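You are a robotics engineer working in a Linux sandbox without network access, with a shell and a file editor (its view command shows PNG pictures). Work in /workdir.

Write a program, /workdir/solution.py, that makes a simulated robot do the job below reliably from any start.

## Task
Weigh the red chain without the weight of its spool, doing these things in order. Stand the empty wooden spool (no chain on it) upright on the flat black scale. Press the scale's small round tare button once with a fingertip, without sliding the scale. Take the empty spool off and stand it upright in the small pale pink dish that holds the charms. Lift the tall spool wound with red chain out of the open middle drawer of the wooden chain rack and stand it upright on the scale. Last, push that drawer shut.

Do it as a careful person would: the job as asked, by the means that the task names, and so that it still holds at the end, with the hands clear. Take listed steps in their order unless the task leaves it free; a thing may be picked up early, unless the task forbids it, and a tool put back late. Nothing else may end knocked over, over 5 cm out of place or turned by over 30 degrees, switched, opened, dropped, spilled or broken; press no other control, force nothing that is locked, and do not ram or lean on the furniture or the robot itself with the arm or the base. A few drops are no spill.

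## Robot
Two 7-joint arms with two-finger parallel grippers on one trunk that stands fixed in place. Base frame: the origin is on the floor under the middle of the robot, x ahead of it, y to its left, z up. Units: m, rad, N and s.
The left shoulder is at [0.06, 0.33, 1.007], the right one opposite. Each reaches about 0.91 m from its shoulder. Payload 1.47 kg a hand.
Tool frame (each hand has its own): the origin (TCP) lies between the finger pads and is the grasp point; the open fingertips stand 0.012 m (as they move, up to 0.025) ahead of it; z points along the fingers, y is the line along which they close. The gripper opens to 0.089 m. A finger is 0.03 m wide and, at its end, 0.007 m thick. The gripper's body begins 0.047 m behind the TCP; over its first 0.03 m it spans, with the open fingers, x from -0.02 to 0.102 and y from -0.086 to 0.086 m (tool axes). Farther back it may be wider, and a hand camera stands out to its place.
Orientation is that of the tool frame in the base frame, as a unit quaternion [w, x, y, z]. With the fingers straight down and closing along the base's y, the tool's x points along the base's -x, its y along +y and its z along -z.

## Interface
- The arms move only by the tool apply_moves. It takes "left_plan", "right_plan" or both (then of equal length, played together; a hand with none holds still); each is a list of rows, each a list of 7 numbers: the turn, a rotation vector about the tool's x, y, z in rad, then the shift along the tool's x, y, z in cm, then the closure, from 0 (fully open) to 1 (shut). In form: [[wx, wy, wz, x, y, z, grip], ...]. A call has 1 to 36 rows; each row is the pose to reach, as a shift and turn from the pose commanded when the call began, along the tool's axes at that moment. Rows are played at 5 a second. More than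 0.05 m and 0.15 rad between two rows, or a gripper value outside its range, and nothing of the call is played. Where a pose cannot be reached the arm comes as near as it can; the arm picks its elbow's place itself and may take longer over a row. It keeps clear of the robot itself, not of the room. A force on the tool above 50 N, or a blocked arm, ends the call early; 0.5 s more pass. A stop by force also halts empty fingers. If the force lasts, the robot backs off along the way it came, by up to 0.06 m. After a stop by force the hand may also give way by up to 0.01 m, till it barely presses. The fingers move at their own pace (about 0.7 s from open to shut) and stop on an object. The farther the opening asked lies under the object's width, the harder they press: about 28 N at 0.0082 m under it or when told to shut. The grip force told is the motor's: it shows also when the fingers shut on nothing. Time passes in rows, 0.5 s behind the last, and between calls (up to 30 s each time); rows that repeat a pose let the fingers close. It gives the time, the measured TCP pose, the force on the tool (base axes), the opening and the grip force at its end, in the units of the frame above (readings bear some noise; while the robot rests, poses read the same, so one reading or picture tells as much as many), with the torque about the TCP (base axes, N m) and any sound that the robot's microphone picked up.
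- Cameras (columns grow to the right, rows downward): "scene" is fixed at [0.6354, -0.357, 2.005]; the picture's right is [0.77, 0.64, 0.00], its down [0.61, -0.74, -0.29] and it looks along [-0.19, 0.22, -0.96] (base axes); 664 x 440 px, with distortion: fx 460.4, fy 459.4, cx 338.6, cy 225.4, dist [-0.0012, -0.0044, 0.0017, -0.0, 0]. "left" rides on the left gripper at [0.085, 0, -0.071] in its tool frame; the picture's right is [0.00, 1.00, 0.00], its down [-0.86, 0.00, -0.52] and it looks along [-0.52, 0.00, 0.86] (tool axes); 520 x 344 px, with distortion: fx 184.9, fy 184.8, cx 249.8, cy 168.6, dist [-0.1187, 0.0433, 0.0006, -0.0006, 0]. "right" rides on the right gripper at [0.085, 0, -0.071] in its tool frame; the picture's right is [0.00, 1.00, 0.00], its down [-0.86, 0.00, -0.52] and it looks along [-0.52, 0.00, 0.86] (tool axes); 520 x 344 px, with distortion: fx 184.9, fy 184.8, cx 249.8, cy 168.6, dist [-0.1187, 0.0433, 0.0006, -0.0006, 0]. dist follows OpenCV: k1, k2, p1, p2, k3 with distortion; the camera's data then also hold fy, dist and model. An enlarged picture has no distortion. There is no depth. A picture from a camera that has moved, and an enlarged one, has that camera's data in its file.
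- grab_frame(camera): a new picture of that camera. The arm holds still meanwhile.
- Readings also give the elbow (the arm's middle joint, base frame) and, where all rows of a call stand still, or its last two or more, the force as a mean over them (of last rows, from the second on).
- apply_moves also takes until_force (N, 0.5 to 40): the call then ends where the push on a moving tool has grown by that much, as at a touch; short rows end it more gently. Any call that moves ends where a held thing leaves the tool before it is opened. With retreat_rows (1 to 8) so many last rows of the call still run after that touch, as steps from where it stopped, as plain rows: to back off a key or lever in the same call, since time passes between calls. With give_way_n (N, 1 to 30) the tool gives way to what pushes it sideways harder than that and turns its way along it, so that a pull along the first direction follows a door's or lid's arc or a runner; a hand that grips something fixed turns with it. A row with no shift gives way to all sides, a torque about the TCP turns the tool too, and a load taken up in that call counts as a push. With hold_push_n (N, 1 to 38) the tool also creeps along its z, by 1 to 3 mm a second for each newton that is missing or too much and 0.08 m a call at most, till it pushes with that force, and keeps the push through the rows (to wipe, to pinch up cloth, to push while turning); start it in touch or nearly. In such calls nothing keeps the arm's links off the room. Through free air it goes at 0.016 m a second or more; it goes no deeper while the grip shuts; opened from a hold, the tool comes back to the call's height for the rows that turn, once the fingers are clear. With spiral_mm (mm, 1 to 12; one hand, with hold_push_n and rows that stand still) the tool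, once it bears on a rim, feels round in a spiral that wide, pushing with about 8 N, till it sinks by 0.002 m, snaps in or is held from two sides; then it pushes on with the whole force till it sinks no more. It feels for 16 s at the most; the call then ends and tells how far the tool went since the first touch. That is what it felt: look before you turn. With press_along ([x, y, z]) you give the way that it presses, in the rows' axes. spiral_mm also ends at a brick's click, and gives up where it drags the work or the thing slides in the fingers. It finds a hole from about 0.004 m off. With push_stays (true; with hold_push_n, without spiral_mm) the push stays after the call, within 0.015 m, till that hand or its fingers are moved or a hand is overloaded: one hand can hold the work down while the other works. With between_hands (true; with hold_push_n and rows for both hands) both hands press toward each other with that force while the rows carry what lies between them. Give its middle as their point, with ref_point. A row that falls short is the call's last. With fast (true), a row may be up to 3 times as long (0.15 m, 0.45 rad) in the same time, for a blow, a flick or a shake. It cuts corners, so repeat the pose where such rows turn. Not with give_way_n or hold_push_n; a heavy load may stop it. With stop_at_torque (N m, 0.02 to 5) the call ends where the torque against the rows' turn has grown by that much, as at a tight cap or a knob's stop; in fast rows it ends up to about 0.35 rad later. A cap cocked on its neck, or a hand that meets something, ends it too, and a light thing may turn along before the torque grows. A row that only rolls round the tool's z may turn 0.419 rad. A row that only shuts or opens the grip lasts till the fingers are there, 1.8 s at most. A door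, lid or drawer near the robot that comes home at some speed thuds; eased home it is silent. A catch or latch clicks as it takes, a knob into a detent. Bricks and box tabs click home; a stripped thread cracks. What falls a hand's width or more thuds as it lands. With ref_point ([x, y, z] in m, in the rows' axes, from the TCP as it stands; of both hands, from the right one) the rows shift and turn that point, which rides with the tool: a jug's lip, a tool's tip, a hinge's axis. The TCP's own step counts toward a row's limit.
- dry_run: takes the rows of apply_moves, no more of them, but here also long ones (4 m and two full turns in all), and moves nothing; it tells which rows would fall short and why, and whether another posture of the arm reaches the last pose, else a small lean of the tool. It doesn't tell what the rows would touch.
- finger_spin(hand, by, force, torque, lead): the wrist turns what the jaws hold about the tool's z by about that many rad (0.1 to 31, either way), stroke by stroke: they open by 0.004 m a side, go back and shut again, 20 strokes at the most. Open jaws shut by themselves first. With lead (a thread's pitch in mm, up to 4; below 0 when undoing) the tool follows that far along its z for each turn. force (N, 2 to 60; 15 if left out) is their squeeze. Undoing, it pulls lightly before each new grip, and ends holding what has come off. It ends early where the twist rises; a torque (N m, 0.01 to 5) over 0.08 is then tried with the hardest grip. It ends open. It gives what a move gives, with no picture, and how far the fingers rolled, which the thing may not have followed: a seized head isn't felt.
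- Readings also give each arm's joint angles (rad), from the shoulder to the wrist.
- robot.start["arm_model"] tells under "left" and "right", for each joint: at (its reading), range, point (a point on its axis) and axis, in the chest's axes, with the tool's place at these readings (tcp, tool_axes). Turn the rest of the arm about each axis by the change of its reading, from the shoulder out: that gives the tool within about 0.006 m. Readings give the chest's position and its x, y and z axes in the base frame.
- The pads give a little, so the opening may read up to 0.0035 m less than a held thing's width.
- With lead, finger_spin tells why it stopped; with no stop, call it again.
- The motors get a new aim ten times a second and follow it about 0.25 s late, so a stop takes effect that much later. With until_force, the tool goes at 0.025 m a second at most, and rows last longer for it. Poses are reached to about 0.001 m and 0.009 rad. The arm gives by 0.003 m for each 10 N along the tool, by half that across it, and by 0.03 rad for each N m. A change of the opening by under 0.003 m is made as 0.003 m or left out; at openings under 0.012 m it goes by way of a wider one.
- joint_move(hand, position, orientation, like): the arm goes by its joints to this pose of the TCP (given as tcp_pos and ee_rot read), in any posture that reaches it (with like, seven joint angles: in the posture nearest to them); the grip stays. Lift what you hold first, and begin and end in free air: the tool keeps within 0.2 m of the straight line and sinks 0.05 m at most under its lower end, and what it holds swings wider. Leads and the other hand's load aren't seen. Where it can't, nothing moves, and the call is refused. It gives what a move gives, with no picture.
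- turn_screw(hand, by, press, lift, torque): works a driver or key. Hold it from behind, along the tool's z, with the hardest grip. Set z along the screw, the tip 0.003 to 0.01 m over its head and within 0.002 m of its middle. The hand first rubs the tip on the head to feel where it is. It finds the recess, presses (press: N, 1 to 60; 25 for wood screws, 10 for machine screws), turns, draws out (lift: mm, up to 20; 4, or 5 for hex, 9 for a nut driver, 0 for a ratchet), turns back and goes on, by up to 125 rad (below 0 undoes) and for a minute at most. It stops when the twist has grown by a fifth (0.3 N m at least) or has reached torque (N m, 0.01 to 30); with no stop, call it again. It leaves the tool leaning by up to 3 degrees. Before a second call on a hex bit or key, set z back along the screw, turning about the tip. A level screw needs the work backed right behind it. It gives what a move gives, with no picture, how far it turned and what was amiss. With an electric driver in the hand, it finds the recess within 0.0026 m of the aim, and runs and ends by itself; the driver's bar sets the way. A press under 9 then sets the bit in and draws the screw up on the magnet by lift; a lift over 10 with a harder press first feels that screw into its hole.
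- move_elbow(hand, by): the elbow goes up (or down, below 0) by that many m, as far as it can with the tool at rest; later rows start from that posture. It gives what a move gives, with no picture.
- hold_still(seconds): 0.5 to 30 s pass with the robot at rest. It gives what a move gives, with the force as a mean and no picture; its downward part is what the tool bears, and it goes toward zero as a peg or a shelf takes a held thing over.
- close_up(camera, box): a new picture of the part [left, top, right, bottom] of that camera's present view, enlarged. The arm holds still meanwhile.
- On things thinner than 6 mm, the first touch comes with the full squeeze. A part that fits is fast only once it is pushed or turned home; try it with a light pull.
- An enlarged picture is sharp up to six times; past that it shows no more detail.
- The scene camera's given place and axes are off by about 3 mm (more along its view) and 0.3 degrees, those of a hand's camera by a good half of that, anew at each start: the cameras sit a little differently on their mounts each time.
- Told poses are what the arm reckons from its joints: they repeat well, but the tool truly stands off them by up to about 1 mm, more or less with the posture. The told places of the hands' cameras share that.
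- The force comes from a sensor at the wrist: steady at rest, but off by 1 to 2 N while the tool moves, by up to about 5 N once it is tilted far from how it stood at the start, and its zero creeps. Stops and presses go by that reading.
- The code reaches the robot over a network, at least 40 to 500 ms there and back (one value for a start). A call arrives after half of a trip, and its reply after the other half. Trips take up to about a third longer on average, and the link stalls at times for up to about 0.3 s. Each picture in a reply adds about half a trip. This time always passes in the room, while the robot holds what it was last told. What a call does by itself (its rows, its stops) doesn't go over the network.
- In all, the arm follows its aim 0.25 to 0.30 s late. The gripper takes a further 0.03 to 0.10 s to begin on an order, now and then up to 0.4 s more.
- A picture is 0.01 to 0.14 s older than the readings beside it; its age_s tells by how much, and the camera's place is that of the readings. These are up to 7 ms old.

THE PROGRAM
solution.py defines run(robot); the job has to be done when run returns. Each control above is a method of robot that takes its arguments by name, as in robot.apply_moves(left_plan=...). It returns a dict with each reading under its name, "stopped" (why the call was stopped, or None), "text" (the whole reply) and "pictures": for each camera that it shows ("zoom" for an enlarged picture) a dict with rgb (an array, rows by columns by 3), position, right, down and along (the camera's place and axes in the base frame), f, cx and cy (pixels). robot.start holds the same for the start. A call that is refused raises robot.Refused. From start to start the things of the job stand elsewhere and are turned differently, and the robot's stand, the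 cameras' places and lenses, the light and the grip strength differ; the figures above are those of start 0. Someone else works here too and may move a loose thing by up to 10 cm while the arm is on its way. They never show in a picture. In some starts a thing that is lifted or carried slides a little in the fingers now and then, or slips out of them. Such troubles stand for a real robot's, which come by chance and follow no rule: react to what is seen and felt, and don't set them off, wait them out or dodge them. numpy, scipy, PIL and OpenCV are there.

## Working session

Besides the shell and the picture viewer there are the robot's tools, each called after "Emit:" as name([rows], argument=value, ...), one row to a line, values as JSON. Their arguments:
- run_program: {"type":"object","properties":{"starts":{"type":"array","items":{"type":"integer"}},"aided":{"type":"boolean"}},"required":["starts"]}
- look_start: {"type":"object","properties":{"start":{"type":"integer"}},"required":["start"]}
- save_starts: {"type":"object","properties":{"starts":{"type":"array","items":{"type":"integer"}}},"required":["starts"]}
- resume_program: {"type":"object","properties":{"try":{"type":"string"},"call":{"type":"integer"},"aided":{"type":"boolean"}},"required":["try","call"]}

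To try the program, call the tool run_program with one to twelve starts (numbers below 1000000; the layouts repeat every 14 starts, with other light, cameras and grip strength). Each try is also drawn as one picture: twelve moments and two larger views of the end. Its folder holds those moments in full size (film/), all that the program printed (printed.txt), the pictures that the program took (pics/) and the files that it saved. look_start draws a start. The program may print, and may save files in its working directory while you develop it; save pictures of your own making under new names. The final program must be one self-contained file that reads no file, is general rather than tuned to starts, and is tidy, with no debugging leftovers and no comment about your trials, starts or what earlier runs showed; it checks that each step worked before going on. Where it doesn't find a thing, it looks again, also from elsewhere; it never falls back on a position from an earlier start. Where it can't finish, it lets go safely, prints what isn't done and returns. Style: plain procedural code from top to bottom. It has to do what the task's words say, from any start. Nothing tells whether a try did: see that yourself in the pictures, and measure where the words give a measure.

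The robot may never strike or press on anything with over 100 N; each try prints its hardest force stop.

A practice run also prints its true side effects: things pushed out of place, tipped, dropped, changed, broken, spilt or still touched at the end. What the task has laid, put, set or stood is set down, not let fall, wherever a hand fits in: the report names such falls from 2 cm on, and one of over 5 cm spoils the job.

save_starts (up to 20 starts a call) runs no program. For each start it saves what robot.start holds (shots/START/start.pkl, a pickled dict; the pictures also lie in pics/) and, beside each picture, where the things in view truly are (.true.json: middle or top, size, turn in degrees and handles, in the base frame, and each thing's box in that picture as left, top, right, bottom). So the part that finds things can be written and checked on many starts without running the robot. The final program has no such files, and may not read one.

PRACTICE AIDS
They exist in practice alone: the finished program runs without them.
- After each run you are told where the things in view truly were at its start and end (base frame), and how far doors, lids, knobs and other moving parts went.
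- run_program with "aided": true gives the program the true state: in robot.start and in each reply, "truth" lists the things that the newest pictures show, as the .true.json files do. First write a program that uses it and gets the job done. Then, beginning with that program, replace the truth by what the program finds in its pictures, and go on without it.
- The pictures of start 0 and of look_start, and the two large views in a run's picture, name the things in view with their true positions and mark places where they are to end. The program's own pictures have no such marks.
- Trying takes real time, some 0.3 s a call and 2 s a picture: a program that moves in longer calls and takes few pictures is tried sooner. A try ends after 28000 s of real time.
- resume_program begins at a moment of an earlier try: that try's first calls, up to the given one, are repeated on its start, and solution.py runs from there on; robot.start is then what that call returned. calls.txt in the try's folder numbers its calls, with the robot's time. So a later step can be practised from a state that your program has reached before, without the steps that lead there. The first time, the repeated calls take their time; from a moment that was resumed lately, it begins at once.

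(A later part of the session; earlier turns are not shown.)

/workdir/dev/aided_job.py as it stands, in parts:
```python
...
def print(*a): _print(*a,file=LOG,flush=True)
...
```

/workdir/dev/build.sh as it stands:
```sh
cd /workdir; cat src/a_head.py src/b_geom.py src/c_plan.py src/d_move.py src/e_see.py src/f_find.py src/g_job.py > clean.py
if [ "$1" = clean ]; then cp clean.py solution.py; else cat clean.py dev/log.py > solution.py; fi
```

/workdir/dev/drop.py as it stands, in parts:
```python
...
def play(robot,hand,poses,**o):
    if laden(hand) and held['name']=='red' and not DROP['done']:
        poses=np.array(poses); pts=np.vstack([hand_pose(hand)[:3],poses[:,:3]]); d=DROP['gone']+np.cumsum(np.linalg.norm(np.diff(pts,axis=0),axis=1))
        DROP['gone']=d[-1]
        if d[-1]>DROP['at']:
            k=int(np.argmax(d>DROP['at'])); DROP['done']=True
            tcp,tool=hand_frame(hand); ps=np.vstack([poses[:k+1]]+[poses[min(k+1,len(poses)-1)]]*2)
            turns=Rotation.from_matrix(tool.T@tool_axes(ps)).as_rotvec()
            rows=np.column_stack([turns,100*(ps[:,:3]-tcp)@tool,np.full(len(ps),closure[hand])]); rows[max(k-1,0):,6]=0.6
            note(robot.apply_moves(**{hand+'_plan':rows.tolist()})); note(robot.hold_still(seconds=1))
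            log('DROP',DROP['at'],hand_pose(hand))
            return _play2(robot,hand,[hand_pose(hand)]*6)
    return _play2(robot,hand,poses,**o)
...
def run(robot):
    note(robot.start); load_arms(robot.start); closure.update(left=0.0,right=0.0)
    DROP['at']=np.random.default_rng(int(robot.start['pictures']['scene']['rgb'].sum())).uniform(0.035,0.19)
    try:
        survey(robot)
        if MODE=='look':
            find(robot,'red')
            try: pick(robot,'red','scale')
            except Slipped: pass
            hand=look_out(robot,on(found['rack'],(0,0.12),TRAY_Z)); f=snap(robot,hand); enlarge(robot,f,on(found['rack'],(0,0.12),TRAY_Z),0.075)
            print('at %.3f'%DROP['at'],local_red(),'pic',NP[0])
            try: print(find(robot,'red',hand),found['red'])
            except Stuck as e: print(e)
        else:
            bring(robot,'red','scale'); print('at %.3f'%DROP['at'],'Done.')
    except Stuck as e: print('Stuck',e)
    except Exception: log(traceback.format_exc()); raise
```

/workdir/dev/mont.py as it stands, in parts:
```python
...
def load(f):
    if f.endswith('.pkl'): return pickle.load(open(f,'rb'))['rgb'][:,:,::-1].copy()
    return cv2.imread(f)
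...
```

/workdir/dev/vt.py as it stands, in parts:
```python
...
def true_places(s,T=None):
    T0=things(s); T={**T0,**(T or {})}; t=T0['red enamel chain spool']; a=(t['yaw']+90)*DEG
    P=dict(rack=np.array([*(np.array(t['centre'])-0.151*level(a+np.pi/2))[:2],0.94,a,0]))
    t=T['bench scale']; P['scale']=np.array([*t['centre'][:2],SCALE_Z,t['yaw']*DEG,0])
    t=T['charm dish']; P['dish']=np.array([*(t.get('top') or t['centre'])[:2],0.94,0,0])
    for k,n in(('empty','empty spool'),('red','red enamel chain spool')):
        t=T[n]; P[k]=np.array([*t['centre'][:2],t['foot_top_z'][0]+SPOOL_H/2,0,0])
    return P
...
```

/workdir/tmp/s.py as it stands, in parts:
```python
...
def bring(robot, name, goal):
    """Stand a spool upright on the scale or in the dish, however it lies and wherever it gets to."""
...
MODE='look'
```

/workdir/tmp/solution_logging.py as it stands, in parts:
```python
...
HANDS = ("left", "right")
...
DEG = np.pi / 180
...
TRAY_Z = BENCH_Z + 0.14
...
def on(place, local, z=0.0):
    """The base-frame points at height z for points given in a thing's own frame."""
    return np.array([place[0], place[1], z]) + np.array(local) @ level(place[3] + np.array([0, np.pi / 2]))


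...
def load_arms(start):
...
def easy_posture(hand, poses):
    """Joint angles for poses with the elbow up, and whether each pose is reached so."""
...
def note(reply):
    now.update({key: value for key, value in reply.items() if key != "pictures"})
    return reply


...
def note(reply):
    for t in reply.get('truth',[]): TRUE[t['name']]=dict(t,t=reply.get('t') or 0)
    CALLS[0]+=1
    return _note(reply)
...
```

```bash
cd /workdir && cp tmp/solution_logging.py solution.py; cat > tmp/t29.py <<'E'
import pickle,glob,cv2,numpy as np
ims=[]
for s in(112,113,114,116,119,121,122,123):
    p=pickle.load(open(glob.glob(f'/workdir/runs/020_start{s}/x_013_*')[0],'rb')); im=cv2.resize(np.ascontiguousarray(p['rgb'][:,:,::-1]).astype(np.uint8),(600,400))[:320]; cv2.putText(im,str(s),(5,20),0,0.6,(0,255,255),2); ims.append(im)
cv2.imwrite('/workdir/tmp/a.png',np.vstack([np.hstack(ims[i:i+2]) for i in range(0,len(ims),2)]))
E
python3 tmp/t29.py
```

```text
(no output)
```

View /workdir/tmp/a.png

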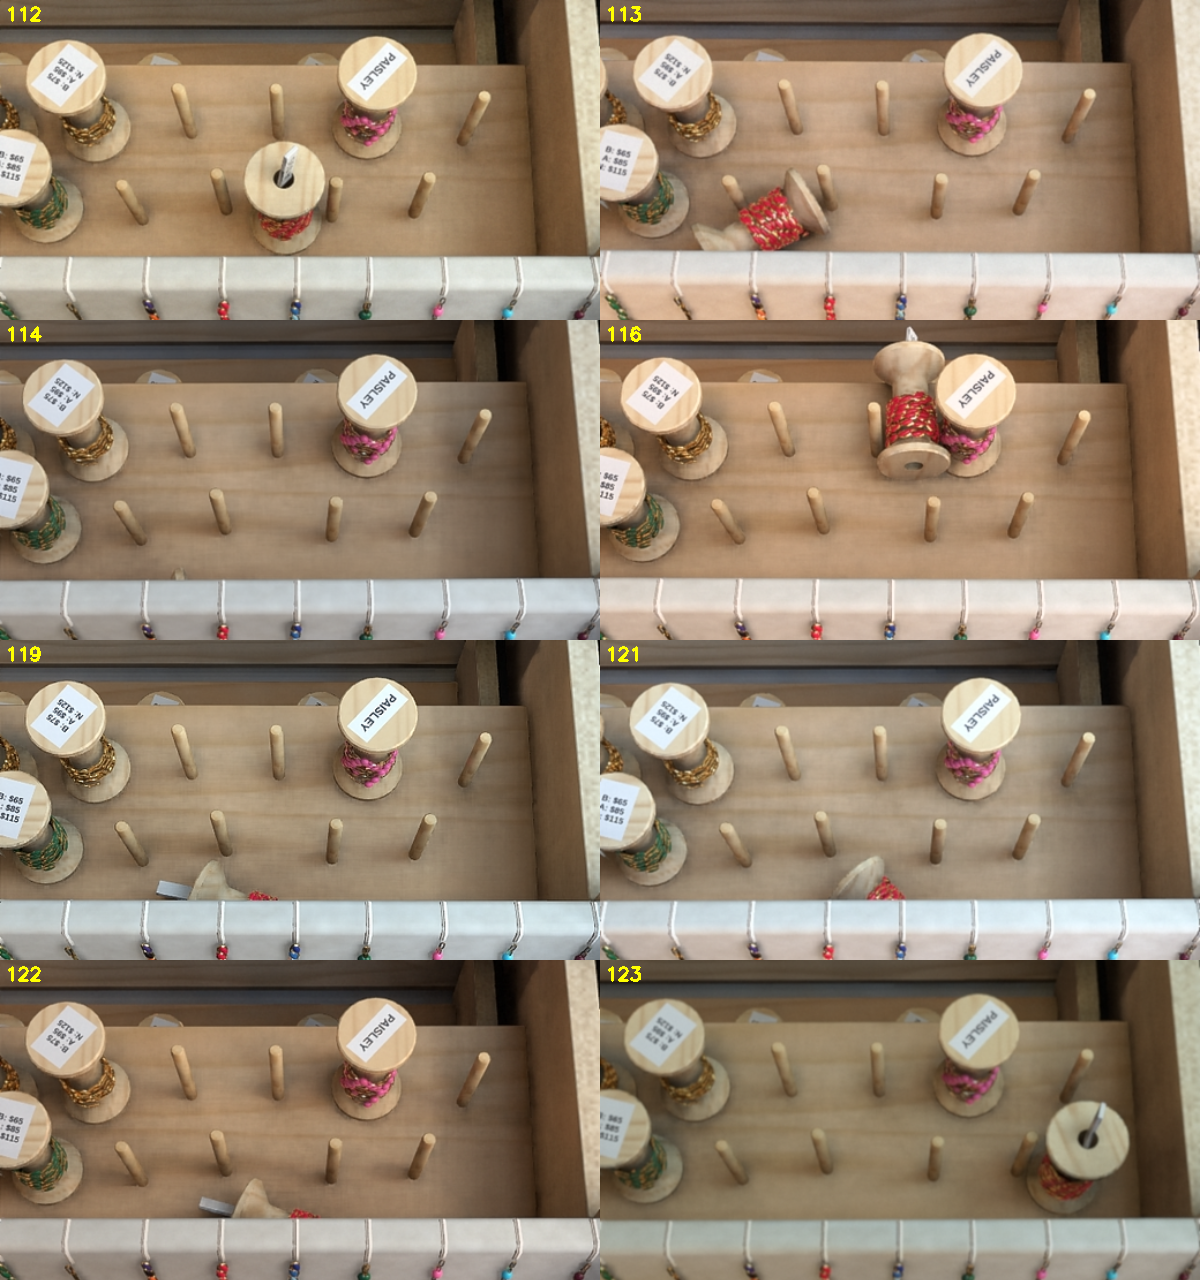

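```bash
cd /workdir && python3 - <<'E'
s=open('dev/drop.py').read()
s=s.replace("held['name']=='red' and not DROP['done']","held['name']==DROP['name'] and not DROP['done']")
s=s.replace("    DROP['at']=np.random.default_rng(int(robot.start['pictures']['scene']['rgb'].sum())).uniform(0.035,0.19)\n","    rng=np.random.default_rng(int(robot.start['pictures']['scene']['rgb'].sum())); DROP['at']=rng.uniform(0.035,0.19 if MODE!='empty' else 0.26); DROP['name']='empty' if MODE=='empty' else 'red'\n")
s=s.replace("        else:\n            bring(robot,'red'","        elif MODE=='empty':\n            second=rng.random()<0.35; DROP['done']=second; bring(robot,'empty','scale')\n            if second: DROP['done']=False; bring(robot,'empty','dish')\n            print('at %.3f'%DROP['at'],second,DROP['done'],'Done.')\n        else:\n            bring(robot,'red'")
open('dev/drop.py','w').write(s)
open('dev/harness.sh','w').write('cd /workdir; sh dev/build.sh; (cat solution.py dev/drop.py; echo "MODE=\'$1\'") > tmp/s.py && cp tmp/s.py solution.py\n')
E
sh dev/harness.sh empty; tail -22 solution.py
```

```text
def run(robot):
    note(robot.start); load_arms(robot.start); closure.update(left=0.0,right=0.0)
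    rng=np.random.default_rng(int(robot.start['pictures']['scene']['rgb'].sum())); DROP['at']=rng.uniform(0.035,0.19 if MODE!='empty' else 0.26); DROP['name']='empty' if MODE=='empty' else 'red'
    try:
        survey(robot)
        if MODE=='look':
            find(robot,'red')
            try: pick(robot,'red','scale')
            except Slipped: pass
            hand=look_out(robot,on(found['rack'],(0,0.12),TRAY_Z)); f=snap(robot,hand); enlarge(robot,f,on(found['rack'],(0,0.12),TRAY_Z),0.075)
            print('at %.3f'%DROP['at'],local_red(),'pic',NP[0])
            try: print(find(robot,'red',hand),found['red'])
            except Stuck as e: print(e)
        elif MODE=='empty':
            second=rng.random()<0.35; DROP['done']=second; bring(robot,'empty','scale')
            if second: DROP['done']=False; bring(robot,'empty','dish')
            print('at %.3f'%DROP['at'],second,DROP['done'],'Done.')
        else:
            bring(robot,'red','scale'); print('at %.3f'%DROP['at'],'Done.')
    except Stuck as e: print('Stuck',e)
    except Exception: log(traceback.format_exc()); raise
MODE='empty'
```

Emit:
run_program(starts=[124,125,126,127,128,129,130,131,132,133,134,135], aided=true)

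```text
start 124: the program ran to its end; ended at 121 s after 62 calls; force stops 0; side effects: none; picture: runs/021_start124/film.png
truly, at the start (base frame, m): empty spool middle [0.461, -0.319, 0.962], turned -114.0 degrees; bench scale pan top [0.79, -0.086, 0.958], turned 177.0 degrees; bench scale tare button middle [0.741, 0.021, 0.959], slid to -0.0 (shut 0.0, open 0.002); charm dish top [0.449, -0.21, 0.944], turned -63.0 degrees; red enamel chain spool middle [0.596, 0.352, 1.109], turned -90.0 degrees; middle chain drawer middle [0.571, 0.409, 1.106], slid to 0.125 (shut 0.0, open 0.125); bench scale middle [0.791, -0.068, 0.949], turned 177.0 degrees; green bead chain middle [0.529, 0.305, 1.123]; blue enamel chain middle [0.529, 0.325, 1.124]; red enamel chain middle [0.53, 0.345, 1.125]; rainbow enamel chain middle [0.53, 0.365, 1.127]; green enamel chain middle [0.53, 0.404, 1.126]; gold figaro chain middle [0.53, 0.423, 1.125]; gold flower charm middle [0.435, -0.209, 0.945], turned 177.0 degrees; charm dish middle [0.449, -0.21, 0.952], turned -63.0 degrees; silver star charm middle [0.457, -0.198, 0.945], turned 57.0 degrees
truly, at the end (base frame, m): empty spool middle [0.777, -0.084, 0.98], turned -29.0 degrees; bench scale pan top [0.79, -0.086, 0.958], turned 177.0 degrees; bench scale tare button middle [0.741, 0.021, 0.959], slid to -0.0 (shut 0.0, open 0.002); charm dish top [0.449, -0.21, 0.944], turned -63.0 degrees; red enamel chain spool middle [0.596, 0.352, 1.109], turned -90.0 degrees; middle chain drawer middle [0.571, 0.409, 1.106], slid to 0.125 (shut 0.0, open 0.125); bench scale middle [0.791, -0.068, 0.949], turned 177.0 degrees; spare gold rope chain spool middle [0.8, -0.28, 0.962], turned -90.0 degrees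; gold wheat chain middle [0.53, 0.465, 1.127]; gold ring chain middle [0.53, 0.503, 1.125]; gold rolo chain middle [0.53, 0.443, 1.124]; gold figaro chain middle [0.53, 0.423, 1.125]; double gold curb chain middle [0.53, 0.564, 1.128]; welding stylus middle [0.738, -0.345, 0.948], turned -90.0 degrees; gift box lid middle [1.0, -0.2, 0.968], turned -90.0 degrees; gift box middle [1.0, -0.2, 0.957], turned -90.0 degrees
truly, parts that move: bench scale tare button slides from 0 (shut) to 2 (open) mm: -0 at the start, -0 to -0 on the way, -0 at the end; middle chain drawer slides from 0 (shut) to 125 (open) mm: 125 at the start, 125 to 125 on the way, 125 at the end
at 0.079 False True Done.

start 125: the program ran to its end; ended at 94 s after 56 calls; force stops 0; side effects: none; picture: runs/021_start125/film.png
truly, at the start (base frame, m): empty spool middle [0.463, -0.441, 0.962], turned 137.0 degrees; bench scale pan top [0.743, -0.172, 0.958], turned -16.0 degrees; bench scale tare button middle [0.767, -0.287, 0.959], slid to -0.0 (shut 0.0, open 0.002); charm dish top [0.688, -0.408, 0.944], turned -97.0 degrees; red enamel chain spool middle [0.646, 0.102, 1.109], turned -90.0 degrees; middle chain drawer middle [0.621, 0.159, 1.106], slid to 0.125 (shut 0.0, open 0.125); bench scale middle [0.738, -0.189, 0.949], turned -16.0 degrees; green bead chain middle [0.579, 0.055, 1.123]; blue enamel chain middle [0.579, 0.075, 1.124]; red enamel chain middle [0.58, 0.095, 1.125]; rainbow enamel chain middle [0.58, 0.115, 1.127]; green enamel chain middle [0.58, 0.154, 1.126]; gold figaro chain middle [0.58, 0.173, 1.125]; gold rolo chain middle [0.579, 0.193, 1.124]; gold wheat chain middle [0.58, 0.215, 1.127]; gold ring chain middle [0.58,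 0.254, 1.125]
truly, at the end (base frame, m): empty spool middle [0.741, -0.175, 0.98], turned 165.0 degrees; bench scale pan top [0.743, -0.172, 0.958], turned -16.0 degrees; bench scale tare button middle [0.767, -0.287, 0.959], slid to -0.0 (shut 0.0, open 0.002); charm dish top [0.688, -0.408, 0.944], turned -97.0 degrees; red enamel chain spool middle [0.646, 0.102, 1.109], turned -90.0 degrees; middle chain drawer middle [0.621, 0.159, 1.106], slid to 0.125 (shut 0.0, open 0.125); bench scale middle [0.738, -0.189, 0.949], turned -16.0 degrees; silver star charm middle [0.701, -0.403, 0.945], turned 23.0 degrees; gold flower charm middle [0.677, -0.399, 0.945], turned 143.0 degrees; charm dish middle [0.688, -0.408, 0.952], turned -97.0 degrees; antique gold rope chain spool middle [0.717, 0.022, 0.976], turned -90.0 degrees; gold star charm middle [0.686, -0.422, 0.945], turned -97.0 degrees; pink bead chain spool middle [0.68, 0.047, 1.102], turned -90.0 degrees; large gold paperclip chain middle [0.74, -0.001, 1.248]; rose gold heart chain middle [0.74, 0.018, 1.251]; rose gold heart chain spool middle [0.804, 0.029, 1.226], turned -90.0 degrees
truly, parts that move: bench scale tare button slides from 0 (shut) to 2 (open) mm: -0 at the start, -0 to -0 on the way, -0 at the end; middle chain drawer slides from 0 (shut) to 125 (open) mm: 125 at the start, 125 to 125 on the way, 125 at the end
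at 0.118 False True Done.

start 126: the program ran to its end; ended at 128 s after 67 calls; force stops 0; side effects: none; picture: runs/021_start126/film.png
truly, at the start (base frame, m): empty spool middle [0.477, -0.414, 0.962], turned -57.0 degrees; bench scale pan top [0.685, -0.162, 0.958], turned 91.0 degrees; bench scale tare button middle [0.788, -0.106, 0.959], slid to -0.0 (shut 0.0, open 0.002); charm dish top [0.701, -0.33, 0.944], turned 63.0 degrees; red enamel chain spool middle [0.596, 0.152, 1.109], turned -90.0 degrees; middle chain drawer middle [0.571, 0.209, 1.106], slid to 0.125 (shut 0.0, open 0.125); bench scale middle [0.703, -0.162, 0.949], turned 91.0 degrees; garnet bead chain middle [0.529, 0.046, 1.124]; pink bead chain middle [0.529, 0.086, 1.124]; green bead chain middle [0.529, 0.105, 1.123]; blue enamel chain middle [0.529, 0.125, 1.124]; red enamel chain middle [0.53, 0.145, 1.125]; rainbow enamel chain middle [0.53, 0.165, 1.127]; green enamel chain middle [0.53, 0.204, 1.126]; gold figaro chain middle [0.53, 0.223, 1.125]; gold rolo chain middle [0.529, 0.243, 1.124]
truly, at the end (base frame, m): empty spool middle [0.685, -0.162, 0.98], turned -66.0 degrees; bench scale pan top [0.685, -0.162, 0.958], turned 91.0 degrees; bench scale tare button middle [0.788, -0.106, 0.959], slid to -0.0 (shut 0.0, open 0.002); charm dish top [0.701, -0.33, 0.944], turned 63.0 degrees; red enamel chain spool middle [0.596, 0.152, 1.109], turned -90.0 degrees; middle chain drawer middle [0.571, 0.209, 1.106], slid to 0.125 (shut 0.0, open 0.125); bench scale middle [0.703, -0.162, 0.949], turned 91.0 degrees; gold star charm middle [0.707, -0.318, 0.945], turned 63.0 degrees; silver star charm middle [0.687, -0.331, 0.945], turned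 -177.0 degrees; charm dish middle [0.701, -0.33, 0.952], turned 63.0 degrees; gold flower charm middle [0.708, -0.342, 0.945], turned -57.0 degrees; garnet bead chain middle [0.529, 0.046, 1.124]; antique gold rope chain spool middle [0.667, 0.072, 0.976], turned -90.0 degrees; double gold curb chain middle [0.53, 0.364, 1.128]; pink bead chain spool middle [0.63, 0.097, 1.102], turned -90.0 degrees; large gold paperclip chain middle [0.69, 0.049, 1.248]
truly, parts that move: bench scale tare button slides from 0 (shut) to 2 (open) mm: -0 at the start, -0 to -0 on the way, -0 at the end; middle chain drawer slides from 0 (shut) to 125 (open) mm: 125 at the start, 125 to 125 on the way, 125 at the end
at 0.104 False True Done.

start 127: the program ran to its end; ended at 110 s after 63 calls; force stops 0; side effects: none; picture: runs/021_start127/film.png
truly, at the start (base frame, m): empty spool middle [0.486, -0.643, 0.962], turned -53.0 degrees; bench scale pan top [0.774, -0.361, 0.958], turned -29.0 degrees; bench scale tare button middle [0.772, -0.479, 0.959], slid to -0.0 (shut 0.0, open 0.002); charm dish top [0.61, -0.653, 0.944], turned -94.0 degrees; red enamel chain spool middle [0.646, 0.052, 1.109], turned -90.0 degrees; middle chain drawer middle [0.621, 0.109, 1.106], slid to 0.125 (shut 0.0, open 0.125); bench scale middle [0.765, -0.377, 0.949], turned -29.0 degrees; double gold curb chain middle [0.58, 0.264, 1.128]; gold ring chain middle [0.58, 0.203, 1.125]; gold wheat chain middle [0.58, 0.165, 1.127]; gold rolo chain middle [0.579, 0.143, 1.124]; gold figaro chain middle [0.58, 0.123, 1.125]; gold bar chain spool middle [0.644, 0.26, 1.102], turned -90.0 degrees; green enamel chain middle [0.58, 0.104, 1.126]; posy of silk roses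 middle [0.663, 0.451, 1.121], turned -90.0 degrees; gold ring chain spool middle [0.65, 0.223, 1.102], turned -90.0 degrees
truly, at the end (base frame, m): empty spool middle [0.773, -0.359, 0.98], turned -111.0 degrees; bench scale pan top [0.774, -0.361, 0.958], turned -29.0 degrees; bench scale tare button middle [0.772, -0.479, 0.959], slid to -0.0 (shut 0.0, open 0.002); charm dish top [0.61, -0.653, 0.944], turned -94.0 degrees; red enamel chain spool middle [0.646, 0.052, 1.109], turned -90.0 degrees; middle chain drawer middle [0.621, 0.109, 1.106], slid to 0.125 (shut 0.0, open 0.125); bench scale middle [0.765, -0.377, 0.949], turned -29.0 degrees; spare gold rope chain spool middle [0.85, -0.58, 0.962], turned -90.0 degrees; antique gold rope chain spool middle [0.717, -0.029, 0.976], turned -90.0 degrees; pink bead chain spool middle [0.68, -0.003, 1.102], turned -90.0 degrees; welding stylus middle [0.788, -0.645, 0.948], turned -90.0 degrees; turquoise bead chain middle [0.58, -0.033, 1.125]; rose gold heart chain spool middle [0.804, -0.021, 1.226], turned -90.0 degrees; silver star charm middle [0.622, -0.647, 0.945], turned 26.0 degrees; pink bead chain middle [0.579, -0.014, 1.124]; gold flower charm middle [0.598, -0.645, 0.945], turned 146.0 degrees
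truly, parts that move: bench scale tare button slides from 0 (shut) to 2 (open) mm: -0 at the start, -0 to -0 on the way, -0 at the end; middle chain drawer slides from 0 (shut) to 125 (open) mm: 125 at the start, 125 to 125 on the way, 125 at the end
at 0.171 False True Done.

start 128: the program ran to its end; ended at 119 s after 59 calls; force stops 0; side effects: none; picture: runs/021_start128/film.png
truly, at the start (base frame, m): empty spool middle [0.59, -0.421, 0.962], turned -18.0 degrees; bench scale pan top [0.715, -0.158, 0.958], turned 10.0 degrees; bench scale tare button middle [0.787, -0.251, 0.959], slid to -0.0 (shut 0.0, open 0.002); charm dish top [0.732, -0.433, 0.944], turned -27.0 degrees; red enamel chain spool middle [0.696, 0.102, 1.109], turned -90.0 degrees; middle chain drawer middle [0.671, 0.159, 1.106], slid to 0.125 (shut 0.0, open 0.125); bench scale middle [0.718, -0.176, 0.949], turned 10.0 degrees; blue enamel chain middle [0.629, 0.075, 1.124]; red enamel chain middle [0.63, 0.095, 1.125]; green bead chain middle [0.629, 0.055, 1.123]; rainbow enamel chain middle [0.63, 0.115, 1.127]; green enamel chain middle [0.63, 0.154, 1.126]; gold figaro chain middle [0.63, 0.173, 1.125]; gold rolo chain middle [0.629, 0.193, 1.124]; gold wheat chain middle [0.63, 0.215, 1.127]; gold ring chain middle [0.63, 0.253, 1.125]
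truly, at the end (base frame, m): empty spool middle [0.715, -0.16, 0.98], turned -79.0 degrees; bench scale pan top [0.715, -0.158, 0.958], turned 10.0 degrees; bench scale tare button middle [0.787, -0.251, 0.959], slid to -0.0 (shut 0.0, open 0.002); charm dish top [0.732, -0.433, 0.944], turned -27.0 degrees; red enamel chain spool middle [0.696, 0.102, 1.109], turned -90.0 degrees; middle chain drawer middle [0.671, 0.159, 1.106], slid to 0.125 (shut 0.0, open 0.125); bench scale middle [0.718, -0.176, 0.949], turned 10.0 degrees; pink bead chain spool middle [0.73, 0.047, 1.102], turned -90.0 degrees; rose gold cable chain middle [0.734, 0.041, 0.999]; silver star charm middle [0.731, -0.419, 0.945], turned 93.0 degrees; green bead chain middle [0.629, 0.055, 1.123]; charm dish middle [0.732, -0.433, 0.952], turned -27.0 degrees; gold flower charm middle [0.72, -0.441, 0.945], turned -147.0 degrees; gold star charm middle [0.744, -0.44, 0.945], turned -27.0 degrees; blue enamel chain middle [0.629, 0.075, 1.124]; rose gold heart chain middle [0.79, 0.018, 1.251]
truly, parts that move: bench scale tare button slides from 0 (shut) to 2 (open) mm: -0 at the start, -0 to -0 on the way, -0 at the end; middle chain drawer slides from 0 (shut) to 125 (open) mm: 125 at the start, 125 to 125 on the way, 125 at the end
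at 0.141 False True Done.

start 129: the program ran to its end; ended at 100 s after 60 calls; force stops 0; side effects: none; picture: runs/021_start129/film.png
truly, at the start (base frame, m): empty spool middle [0.497, -0.336, 0.962], turned -172.0 degrees; bench scale pan top [0.594, 0.042, 0.958], turned 81.0 degrees; bench scale tare button middle [0.706, 0.079, 0.959], slid to -0.0 (shut 0.0, open 0.002); charm dish top [0.857, -0.156, 0.944], turned 33.0 degrees; red enamel chain spool middle [0.596, 0.352, 1.109], turned -90.0 degrees; middle chain drawer middle [0.571, 0.409, 1.106], slid to 0.125 (shut 0.0, open 0.125); bench scale middle [0.612, 0.039, 0.949], turned 81.0 degrees; green bead chain middle [0.529, 0.305, 1.123]; blue enamel chain middle [0.529, 0.325, 1.124]; red enamel chain middle [0.53, 0.345, 1.125]; rainbow enamel chain middle [0.53, 0.365, 1.127]; gold paperclip chain middle [0.53, 0.385, 1.127]; green enamel chain middle [0.53, 0.404, 1.126]; gold figaro chain middle [0.53, 0.423, 1.125]; gold rolo chain middle [0.53, 0.443, 1.124]; pink bead chain spool middle [0.63, 0.297, 1.102], turned -90.0 degrees
truly, at the end (base frame, m): empty spool middle [0.595, 0.042, 0.98], turned 48.0 degrees; bench scale pan top [0.594, 0.042, 0.958], turned 81.0 degrees; bench scale tare button middle [0.706, 0.079, 0.959], slid to -0.0 (shut 0.0, open 0.002); charm dish top [0.857, -0.156, 0.944], turned 33.0 degrees; red enamel chain spool middle [0.596, 0.352, 1.109], turned -90.0 degrees; middle chain drawer middle [0.571, 0.409, 1.106], slid to 0.125 (shut 0.0, open 0.125); bench scale middle [0.612, 0.039, 0.949], turned 81.0 degrees; gold wheat chain middle [0.53, 0.465, 1.127]; gold ring chain middle [0.53, 0.503, 1.125]; gold figaro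 chain middle [0.53, 0.423, 1.125]; double gold curb chain middle [0.53, 0.564, 1.128]; pink bead chain spool middle [0.63, 0.297, 1.102], turned -90.0 degrees; green bead chain middle [0.529, 0.305, 1.123]; silver star charm middle [0.845, -0.15, 0.945], turned 153.0 degrees; charm dish middle [0.857, -0.156, 0.952], turned 33.0 degrees; gold star charm middle [0.869, -0.149, 0.945], turned 33.0 degrees
truly, parts that move: bench scale tare button slides from 0 (shut) to 2 (open) mm: -0 at the start, -0 to -0 on the way, -0 at the end; middle chain drawer slides from 0 (shut) to 125 (open) mm: 125 at the start, 125 to 125 on the way, 125 at the end
at 0.059 False True Done.

start 130: the program ran to its end; ended at 207 s after 102 calls; force stops 0; side effects: none; picture: runs/021_start130/film.png
truly, at the start (base frame, m): empty spool middle [0.712, -0.081, 0.962], turned -15.0 degrees; bench scale pan top [0.6, 0.328, 0.958], turned -132.0 degrees; bench scale tare button middle [0.486, 0.356, 0.959], slid to -0.0 (shut 0.0, open 0.002); charm dish top [0.637, 0.053, 0.944], turned 133.0 degrees; red enamel chain spool middle [0.385, 0.529, 1.109], turned -45.0 degrees; middle chain drawer middle [0.326, 0.552, 1.106], slid to 0.125 (shut 0.0, open 0.125); bench scale middle [0.587, 0.34, 0.949], turned -132.0 degrees; turquoise bead chain middle [0.398, 0.422, 1.125]; pink bead chain middle [0.384, 0.435, 1.124]; green bead chain middle [0.37, 0.449, 1.123]; garnet bead chain middle [0.412, 0.407, 1.124]; blue enamel chain middle [0.356, 0.463, 1.124]; red enamel chain middle [0.343, 0.477, 1.125]; rainbow enamel chain middle [0.329, 0.491, 1.127]; gold paperclip chain middle [0.314, 0.506, 1.127]; green enamel chain middle [0.301, 0.519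, 1.126]
truly, at the end (base frame, m): empty spool middle [0.639, 0.054, 0.968], turned -164.0 degrees; bench scale pan top [0.6, 0.328, 0.958], turned -132.0 degrees; bench scale tare button middle [0.486, 0.356, 0.959], slid to -0.0 (shut 0.0, open 0.002); charm dish top [0.637, 0.053, 0.944], turned 133.0 degrees; red enamel chain spool middle [0.385, 0.529, 1.109], turned -45.0 degrees; middle chain drawer middle [0.326, 0.552, 1.106], slid to 0.125 (shut 0.0, open 0.125); bench scale middle [0.587, 0.34, 0.949], turned -132.0 degrees; charm dish middle [0.637, 0.053, 0.952], turned 133.0 degrees; silver star charm middle [0.633, 0.04, 0.945], turned -107.0 degrees; gold star charm middle [0.627, 0.063, 0.945], turned 133.0 degrees; welding stylus middle [0.978, 0.137, 0.948], turned -45.0 degrees; spare gold rope chain spool middle [0.976, 0.227, 0.962], turned -45.0 degrees
truly, parts that move: bench scale tare button slides from 0 (shut) to 2 (open) mm: -0 at the start, -0 to -0 on the way, -0 at the end; middle chain drawer slides from 0 (shut) to 125 (open) mm: 125 at the start, 125 to 125 on the way, 125 at the end
at 0.221 True True Done.

start 131: the program ran to its end; ended at 111 s after 61 calls; force stops 0; side effects: none; picture: runs/021_start131/film.png
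truly, at the start (base frame, m): empty spool middle [0.499, -0.332, 0.962], turned 133.0 degrees; bench scale pan top [0.765, -0.054, 0.958], turned -36.0 degrees; bench scale tare button middle [0.747, -0.17, 0.959], slid to -0.0 (shut 0.0, open 0.002); charm dish top [0.804, -0.286, 0.944], turned -26.0 degrees; red enamel chain spool middle [0.596, 0.252, 1.109], turned -90.0 degrees; middle chain drawer middle [0.571, 0.309, 1.106], slid to 0.125 (shut 0.0, open 0.125); bench scale middle [0.754, -0.068, 0.949], turned -36.0 degrees; green bead chain middle [0.529, 0.205, 1.123]; blue enamel chain middle [0.529, 0.225, 1.124]; red enamel chain middle [0.53, 0.245, 1.125]; rainbow enamel chain middle [0.53, 0.265, 1.127]; green enamel chain middle [0.53, 0.304, 1.126]; gold figaro chain middle [0.53, 0.323, 1.125]; gold rolo chain middle [0.53, 0.343, 1.124]; gold wheat chain middle [0.53, 0.365, 1.127]; gold cable chain middle [0.53, 0.383, 1.126]
truly, at the end (base frame, m): empty spool middle [0.765, -0.05, 0.98], turned 156.0 degrees; bench scale pan top [0.765, -0.054, 0.958], turned -36.0 degrees; charm dish top [0.804, -0.286, 0.944], turned -26.0 degrees; red enamel chain spool middle [0.596, 0.252, 1.109], turned -90.0 degrees; middle chain drawer middle [0.571, 0.309, 1.106], slid to 0.125 (shut 0.0, open 0.125); bench scale middle [0.754, -0.068, 0.949], turned -36.0 degrees; charm dish middle [0.804, -0.286, 0.952], turned -26.0 degrees; gold flower charm middle [0.792, -0.294, 0.945], turned -146.0 degrees; gold star charm middle [0.817, -0.292, 0.945], turned -26.0 degrees; double gold curb chain middle [0.53, 0.464, 1.128]; gold ring chain middle [0.53, 0.403, 1.125]; antique gold rope chain spool middle [0.667, 0.171, 0.976], turned -90.0 degrees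; spare gold rope chain spool middle [0.8, -0.38, 0.962], turned -90.0 degrees; pink bead chain spool middle [0.63, 0.197, 1.102], turned -90.0 degrees; rose gold heart chain spool middle [0.754, 0.179, 1.226], turned -90.0 degrees; gift box lid middle [1.0, -0.3, 0.968], turned -90.0 degrees
truly, parts that move: bench scale tare button slides from 0 (shut) to 2 (open) mm: -0 at the start, -0 to -0 on the way, -0 at the end; middle chain drawer slides from 0 (shut) to 125 (open) mm: 125 at the start, 125 to 125 on the way, 125 at the end
at 0.139 False True Done.

start 132: the program ran to its end; ended at 153 s after 89 calls; force stops 0; side effects: none; picture: runs/021_start132/film.png
truly, at the start (base frame, m): empty spool middle [0.488, -0.265, 0.962], turned -140.0 degrees; bench scale pan top [0.782, 0.121, 0.958], turned -61.0 degrees; bench scale tare button middle [0.718, 0.022, 0.959], slid to -0.0 (shut 0.0, open 0.002); charm dish top [0.834, -0.125, 0.944], turned 99.0 degrees; red enamel chain spool middle [0.646, 0.402, 1.109], turned -90.0 degrees; middle chain drawer middle [0.621, 0.459, 1.106], slid to 0.125 (shut 0.0, open 0.125); bench scale middle [0.766, 0.112, 0.949], turned -61.0 degrees; green bead chain middle [0.579, 0.355, 1.123]; blue enamel chain middle [0.579, 0.375, 1.124]; red enamel chain middle [0.58, 0.395, 1.125]; rainbow enamel chain middle [0.58, 0.415, 1.127]
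truly, at the end (base frame, m): empty spool middle [0.77, 0.11, 0.98], turned -5.0 degrees; bench scale pan top [0.782, 0.121, 0.958], turned -61.0 degrees; bench scale tare button middle [0.718, 0.022, 0.959], slid to -0.0 (shut 0.0, open 0.002); charm dish top [0.834, -0.125, 0.944], turned 99.0 degrees; red enamel chain spool middle [0.646, 0.402, 1.109], turned -90.0 degrees; middle chain drawer middle [0.621, 0.459, 1.106], slid to 0.125 (shut 0.0, open 0.125); bench scale middle [0.766, 0.112, 0.949], turned -61.0 degrees; gold star charm middle [0.832, -0.111, 0.945], turned 99.0 degrees; charm dish middle [0.834, -0.125, 0.952], turned 99.0 degrees; silver star charm middle [0.823, -0.134, 0.945], turned -141.0 degrees; gold flower charm middle [0.847, -0.13, 0.945], turned -21.0 degrees; antique gold rope chain spool middle [0.717, 0.321, 0.976], turned -90.0 degrees; pink bead chain spool middle [0.68, 0.347, 1.102], turned -90.0 degrees; rose gold heart chain spool middle [0.804, 0.329, 1.226], turned -90.0 degrees; spare gold rope chain spool middle [0.85, -0.23, 0.962], turned -90.0 degrees; silver disc chain spool middle [0.717, 0.405, 0.976], turned -90.0 degrees
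truly, parts that move: bench scale tare button slides from 0 (shut) to 2 (open) mm: -0 at the start, -0 to -0 on the way, -0 at the end; middle chain drawer slides from 0 (shut) to 125 (open) mm: 125 at the start, 125 to 125 on the way, 125 at the end
at 0.173 False True Done.

start 133: the program ran to its end; ended at 146 s after 66 calls; force stops 0; side effects: none; picture: runs/021_start133/film.png
truly, at the start (base frame, m): empty spool middle [0.481, -0.198, 0.962], turned -154.0 degrees; bench scale pan top [0.783, 0.088, 0.958], turned -81.0 degrees; bench scale tare button middle [0.689, 0.017, 0.959], slid to -0.0 (shut 0.0, open 0.002); charm dish top [0.67, -0.17, 0.944], turned -115.0 degrees; red enamel chain spool middle [0.596, 0.352, 1.109], turned -90.0 degrees; middle chain drawer middle [0.571, 0.409, 1.106], slid to 0.125 (shut 0.0, open 0.125); bench scale middle [0.765, 0.085, 0.949], turned -81.0 degrees; green bead chain middle [0.529, 0.305, 1.123]; blue enamel chain middle [0.529, 0.325, 1.124]; red enamel chain middle [0.53, 0.345, 1.125]; rainbow enamel chain middle [0.53, 0.365, 1.127]; green enamel chain middle [0.53, 0.404, 1.126]; gold figaro chain middle [0.53, 0.423, 1.125]; pink bead chain spool middle [0.63, 0.297, 1.102], turned -90.0 degrees; rose gold heart chain middle [0.69, 0.268, 1.251]; gold rolo chain middle [0.53, 0.443, 1.124]
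truly, at the end (base frame, m): empty spool middle [0.784, 0.089, 0.98], turned 40.0 degrees; bench scale pan top [0.783, 0.088, 0.958], turned -81.0 degrees; bench scale tare button middle [0.689, 0.017, 0.959], slid to -0.0 (shut 0.0, open 0.002); charm dish top [0.67, -0.17, 0.944], turned -115.0 degrees; red enamel chain spool middle [0.596, 0.352, 1.109], turned -90.0 degrees; middle chain drawer middle [0.571, 0.409, 1.106], slid to 0.125 (shut 0.0, open 0.125); bench scale middle [0.765, 0.085, 0.949], turned -81.0 degrees; antique gold rope chain spool middle [0.667, 0.271, 0.976], turned -90.0 degrees; pink bead chain spool middle [0.63, 0.297, 1.102], turned -90.0 degrees; rose gold heart chain spool middle [0.754, 0.279, 1.226], turned -90.0 degrees; gold flower charm middle [0.662, -0.159, 0.945], turned 125.0 degrees; rose gold heart chain middle [0.69, 0.268, 1.251]; charm dish middle [0.67, -0.17, 0.952], turned -115.0 degrees; rose gold oval chain middle [0.69, 0.308, 1.249]; silver disc chain spool middle [0.667, 0.355, 0.976], turned -90.0 degrees; chunky paperclip chain middle [0.69, 0.347, 1.248]
truly, parts that move: bench scale tare button slides from 0 (shut) to 2 (open) mm: -0 at the start, -0 to -0 on the way, -0 at the end; middle chain drawer slides from 0 (shut) to 125 (open) mm: 125 at the start, 125 to 125 on the way, 125 at the end; bottom chain drawer slides from 0 (shut) to 125 (open) mm: 0 at the start, 0 to 0 on the way, 0 at the end
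at 0.135 False True Done.

start 134: the program ran to its end; ended at 161 s after 98 calls; force stops 0; side effects: none; picture: runs/021_start134/film.png
truly, at the start (base frame, m): empty spool middle [0.754, 0.056, 0.962], turned -143.0 degrees; bench scale pan top [0.599, 0.388, 0.958], turned 49.0 degrees; bench scale tare button middle [0.714, 0.361, 0.959], slid to -0.0 (shut 0.0, open 0.002); charm dish top [0.862, 0.339, 0.944], turned 51.0 degrees; red enamel chain spool middle [0.42, 0.565, 1.109], turned -45.0 degrees; middle chain drawer middle [0.362, 0.587, 1.106], slid to 0.125 (shut 0.0, open 0.125); bench scale middle [0.613, 0.376, 0.949], turned 49.0 degrees; blue enamel chain middle [0.392, 0.498, 1.124]; red enamel chain middle [0.378, 0.512, 1.125]; rainbow enamel chain middle [0.364, 0.527, 1.127]; gold paperclip chain middle [0.35, 0.541, 1.127]; green enamel chain middle [0.337, 0.554, 1.126]; gold figaro chain middle [0.323, 0.568, 1.125]; gold rolo chain middle [0.308, 0.582, 1.124]; gold wheat chain middle [0.293, 0.597, 1.127]; gold cable chain middle [0.28, 0.61, 1.126]
truly, at the end (base frame, m): empty spool middle [0.864, 0.34, 0.968], turned -93.0 degrees; bench scale pan top [0.599, 0.388, 0.958], turned 49.0 degrees; bench scale tare button middle [0.714, 0.361, 0.959], slid to -0.0 (shut 0.0, open 0.002); charm dish top [0.862, 0.339, 0.944], turned 51.0 degrees; red enamel chain spool middle [0.42, 0.565, 1.109], turned -45.0 degrees; middle chain drawer middle [0.362, 0.587, 1.106], slid to 0.125 (shut 0.0, open 0.125); bench scale middle [0.613, 0.376, 0.949], turned 49.0 degrees; charm dish middle [0.862, 0.339, 0.952], turned 51.0 degrees; silver star charm middle [0.848, 0.341, 0.945], turned 171.0 degrees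; gold flower charm middle [0.867, 0.326, 0.945], turned -69.0 degrees; gold star charm middle [0.871, 0.35, 0.945], turned 51.0 degrees; spare gold rope chain spool middle [1.011, 0.262, 0.962], turned -45.0 degrees; welding stylus middle [1.013, 0.172, 0.948], turned -45.0 degrees; gift box lid middle [1.096, 0.46, 0.968], turned -45.0 degrees; gift box middle [1.096, 0.46, 0.957], turned -45.0 degrees; stylus lead middle [1.151, 0.314, 0.943]
truly, parts that move: bench scale tare button slides from 0 (shut) to 2 (open) mm: -0 at the start, -0 to -0 on the way, -0 at the end; middle chain drawer slides from 0 (shut) to 125 (open) mm: 125 at the start, 125 to 125 on the way, 125 at the end
at 0.132 True True Done.

start 135: the program ran to its end; ended at 212 s after 110 calls; force stops 0; side effects: none; picture: runs/021_start135/film.png
truly, at the start (base frame, m): empty spool middle [0.654, -0.044, 0.962], turned 90.0 degrees; bench scale pan top [0.684, 0.313, 0.958], turned 19.0 degrees; bench scale tare button middle [0.77, 0.233, 0.959], slid to -0.0 (shut 0.0, open 0.002); charm dish top [0.814, -0.073, 0.944], turned 16.0 degrees; red enamel chain spool middle [0.385, 0.458, 1.109], turned -45.0 degrees; middle chain drawer middle [0.326, 0.481, 1.106], slid to 0.125 (shut 0.0, open 0.125); bench scale middle [0.69, 0.296, 0.949], turned 19.0 degrees; turquoise bead chain middle [0.398, 0.352, 1.125]; garnet bead chain middle [0.412, 0.337, 1.124]; pink bead chain middle [0.384, 0.365, 1.124]; green bead chain middle [0.37, 0.378, 1.123]; blue enamel chain middle [0.356, 0.392, 1.124]; red enamel chain middle [0.343, 0.406, 1.125]; rainbow enamel chain middle [0.329, 0.421, 1.127]; gold paperclip chain middle [0.314, 0.435, 1.127]; green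 enamel chain middle [0.301, 0.448, 1.126]
truly, at the end (base frame, m): empty spool middle [0.817, -0.069, 0.968], turned 114.0 degrees; bench scale pan top [0.684, 0.313, 0.958], turned 19.0 degrees; bench scale tare button middle [0.77, 0.233, 0.959], slid to -0.0 (shut 0.0, open 0.002); charm dish top [0.814, -0.073, 0.944], turned 16.0 degrees; red enamel chain spool middle [0.385, 0.458, 1.109], turned -45.0 degrees; middle chain drawer middle [0.326, 0.481, 1.106], slid to 0.125 (shut 0.0, open 0.125); bench scale middle [0.69, 0.296, 0.949], turned 19.0 degrees; gold flower charm middle [0.811, -0.086, 0.945], turned -104.0 degrees; charm dish middle [0.814, -0.073, 0.952], turned 16.0 degrees; silver star charm middle [0.804, -0.063, 0.945], turned 136.0 degrees; gold wheat chain middle [0.258, 0.491, 1.127]; gold star charm middle [0.827, -0.069, 0.945], turned 16.0 degrees; small bag of jump rings middle [0.326, 0.538, 1.111], turned 76.0 degrees; gold rolo chain spool middle [0.309, 0.532, 1.102], turned -45.0 degrees; green enamel chain spool middle [0.336, 0.507, 1.102], turned -45.0 degrees; gold cable chain spool middle [0.286, 0.557, 1.102], turned -45.0 degrees
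truly, parts that move: bench scale tare button slides from 0 (shut) to 2 (open) mm: -0 at the start, -0 to -0 on the way, -0 at the end; middle chain drawer slides from 0 (shut) to 125 (open) mm: 125 at the start, 125 to 125 on the way, 125 at the end
at 0.071 True True Done.
```

```bash
cd /workdir && sh dev/build.sh && cat > tmp/t30.py <<'E'
exec(open('/workdir/dev/vt.py').read())
for s in range(14):
    st=pickle.load(open(f'/workdir/shots/{s}/start.pkl','rb')); note(st); load_arms(st); P=true_places(s); r=P['rack']
    way=np.array([[*on(r,(x,0.13),TRAY_Z+h),r[3],t*DEG] for x,h,t in((-0.024,0.028,0),(-0.02,0.06,2),(-0.012,0.085,10),(-0.006,0.11,22),(-0.006,0.13,32),(-0.024,0.12,0),(-0.03,0.13,15),(-0.04,0.14,25))])
    print(s,r[:4],[ (h[0],)+tuple(np.where(k,q[:,3],0).round(2).tolist()) for h in HANDS for q,k in [easy_posture(h,way)] if k.any()])
E
OMP_NUM_THREADS=1 python3 tmp/t30.py; ls runs/020_start119; sed -n 15,45p runs/020_start119/calls.txt | cut -c1-110
```

```text
0 [0.596 0.001 0.94  0.   ] [('l', 1.28, 1.17, 1.25, 1.45, 1.61, 0.0, 1.26, 1.52)]
1 [ 0.646 -0.099  0.94   0.   ] [('l', 0.0, 0.0, 0.0, 0.85, 1.14, 0.0, 0.0, 1.02), ('r', 0.0, 0.0, 0.0, 0.0, 0.83, 0.0, 0.0, 0.0)]
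2 [ 0.696 -0.049  0.94   0.   ] [('l', 0.0, 0.0, 0.0, 0.0, 1.01, 0.0, 0.0, 0.87)]
3 [0.596 0.201 0.94  0.   ] [('l', 1.48, 1.38, 1.45, 1.63, 1.79, 1.01, 1.46, 1.7)]
4 [0.492 0.422 0.94  0.785] [('l', 2.01, 1.92, 1.94, 2.04, 2.14, 1.66, 1.89, 2.03)]
5 [0.596 0.101 0.94  0.   ] [('l', 1.43, 1.33, 1.4, 1.59, 1.74, 0.93, 1.41, 1.66)]
6 [0.646 0.251 0.94  0.   ] [('l', 1.19, 1.07, 1.18, 1.41, 1.6, 0.0, 1.22, 1.51)]
7 [0.596 0.201 0.94  0.   ] [('l', 1.48, 1.38, 1.45, 1.63, 1.78, 1.01, 1.46, 1.7)]
8 [0.527 0.458 0.94  0.785] [('l', 1.87, 1.78, 1.81, 1.93, 2.04, 1.5, 1.78, 1.95)]
9 [0.492 0.351 0.94  0.785] [('l', 2.08, 1.99, 1.99, 2.07, 2.15, 1.73, 1.92, 2.04)]
10 [0.527 0.387 0.94  0.785] [('l', 1.96, 1.87, 1.89, 1.98, 2.08, 1.6, 1.84, 1.98)]
11 [ 0.546 -0.049  0.94   0.   ] [('l', 1.41, 1.31, 1.37, 1.53, 1.67, 0.91, 1.35, 1.58), ('r', 0.63, 0.0, 0.0, 0.9, 1.12, 0.0, 0.0, 0.99)]
12 [0.596 0.201 0.94  0.   ] [('l', 1.48, 1.38, 1.45, 1.63, 1.78, 1.01, 1.46, 1.7)]
13 [ 0.646 -0.049  0.94   0.   ] [('l', 0.71, 0.0, 0.68, 1.07, 1.3, 0.0, 0.76, 1.2)]
calls.txt
film
film.png
log.txt
pics
printed.txt
solution.py
x_001_scene.pkl
x_002_scene.pkl
x_003_scene.pkl
x_004_scene.pkl
x_005_scene_z.pkl
x_006_left.pkl
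x_007_left_z.pkl
x_008_left_z.pkl
x_009_left.pkl
x_010_left_z.pkl
x_011_left.pkl
x_012_left.pkl
x_013_left_z.pkl
x_014_left.pkl
x_015_left_z.pkl
x_016_left_z.pkl
x_017_left_z.pkl
x_018_left_z.pkl
x_019_scene.pkl
x_020_scene_z.pkl
x_021_scene_z.pkl
x_022_scene_z.pkl
x_023_scene_z.pkl
x_024_scene_z.pkl
x_025_scene_z.pkl
x_026_scene_z.pkl
15 30.2 s apply_moves
16 30.5 s grab_frame
17 31.0 s close_up
18 31.5 s grab_frame
19 40.9 s apply_moves
20 43.3 s apply_moves
21 44.9 s apply_moves
22 46.8 s apply_moves
23 49.7 s apply_moves
24 51.5 s hold_still
25 53.4 s apply_moves
26 57.2 s apply_moves
27 59.2 s apply_moves
28 62.7 s apply_moves
29 63.0 s grab_frame
30 63.3 s close_up
31 63.7 s grab_frame
32 64.2 s close_up
33 64.7 s close_up
34 65.1 s close_up
35 65.5 s close_up
36 66.0 s grab_frame
37 66.6 s close_up
38 67.1 s close_up
39 67.5 s close_up
40 68.0 s close_up
41 68.5 s close_up
42 68.9 s close_up
43 69.4 s close_up
```

```bash
cd /workdir && ls && cat dev/build.sh && wc -l src/*.py clean.py solution.py && awk 'length>120{print FILENAME": "FNR": "length}' clean.py
```

```text
clean.py
dev
old
pics
runs
shots
solution.py
src
start0
tmp
cd /workdir; cat src/a_head.py src/b_geom.py src/c_plan.py src/d_move.py src/e_see.py src/f_find.py src/g_job.py > clean.py
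if [ "$1" = clean ]; then cp clean.py solution.py; else cat clean.py dev/log.py > solution.py; fi
    89 src/a_head.py
   151 src/b_geom.py
   162 src/c_plan.py
    98 src/d_move.py
   177 src/e_see.py
   302 src/f_find.py
   396 src/g_job.py
  1375 clean.py
  1430 solution.py
  4180 total
```

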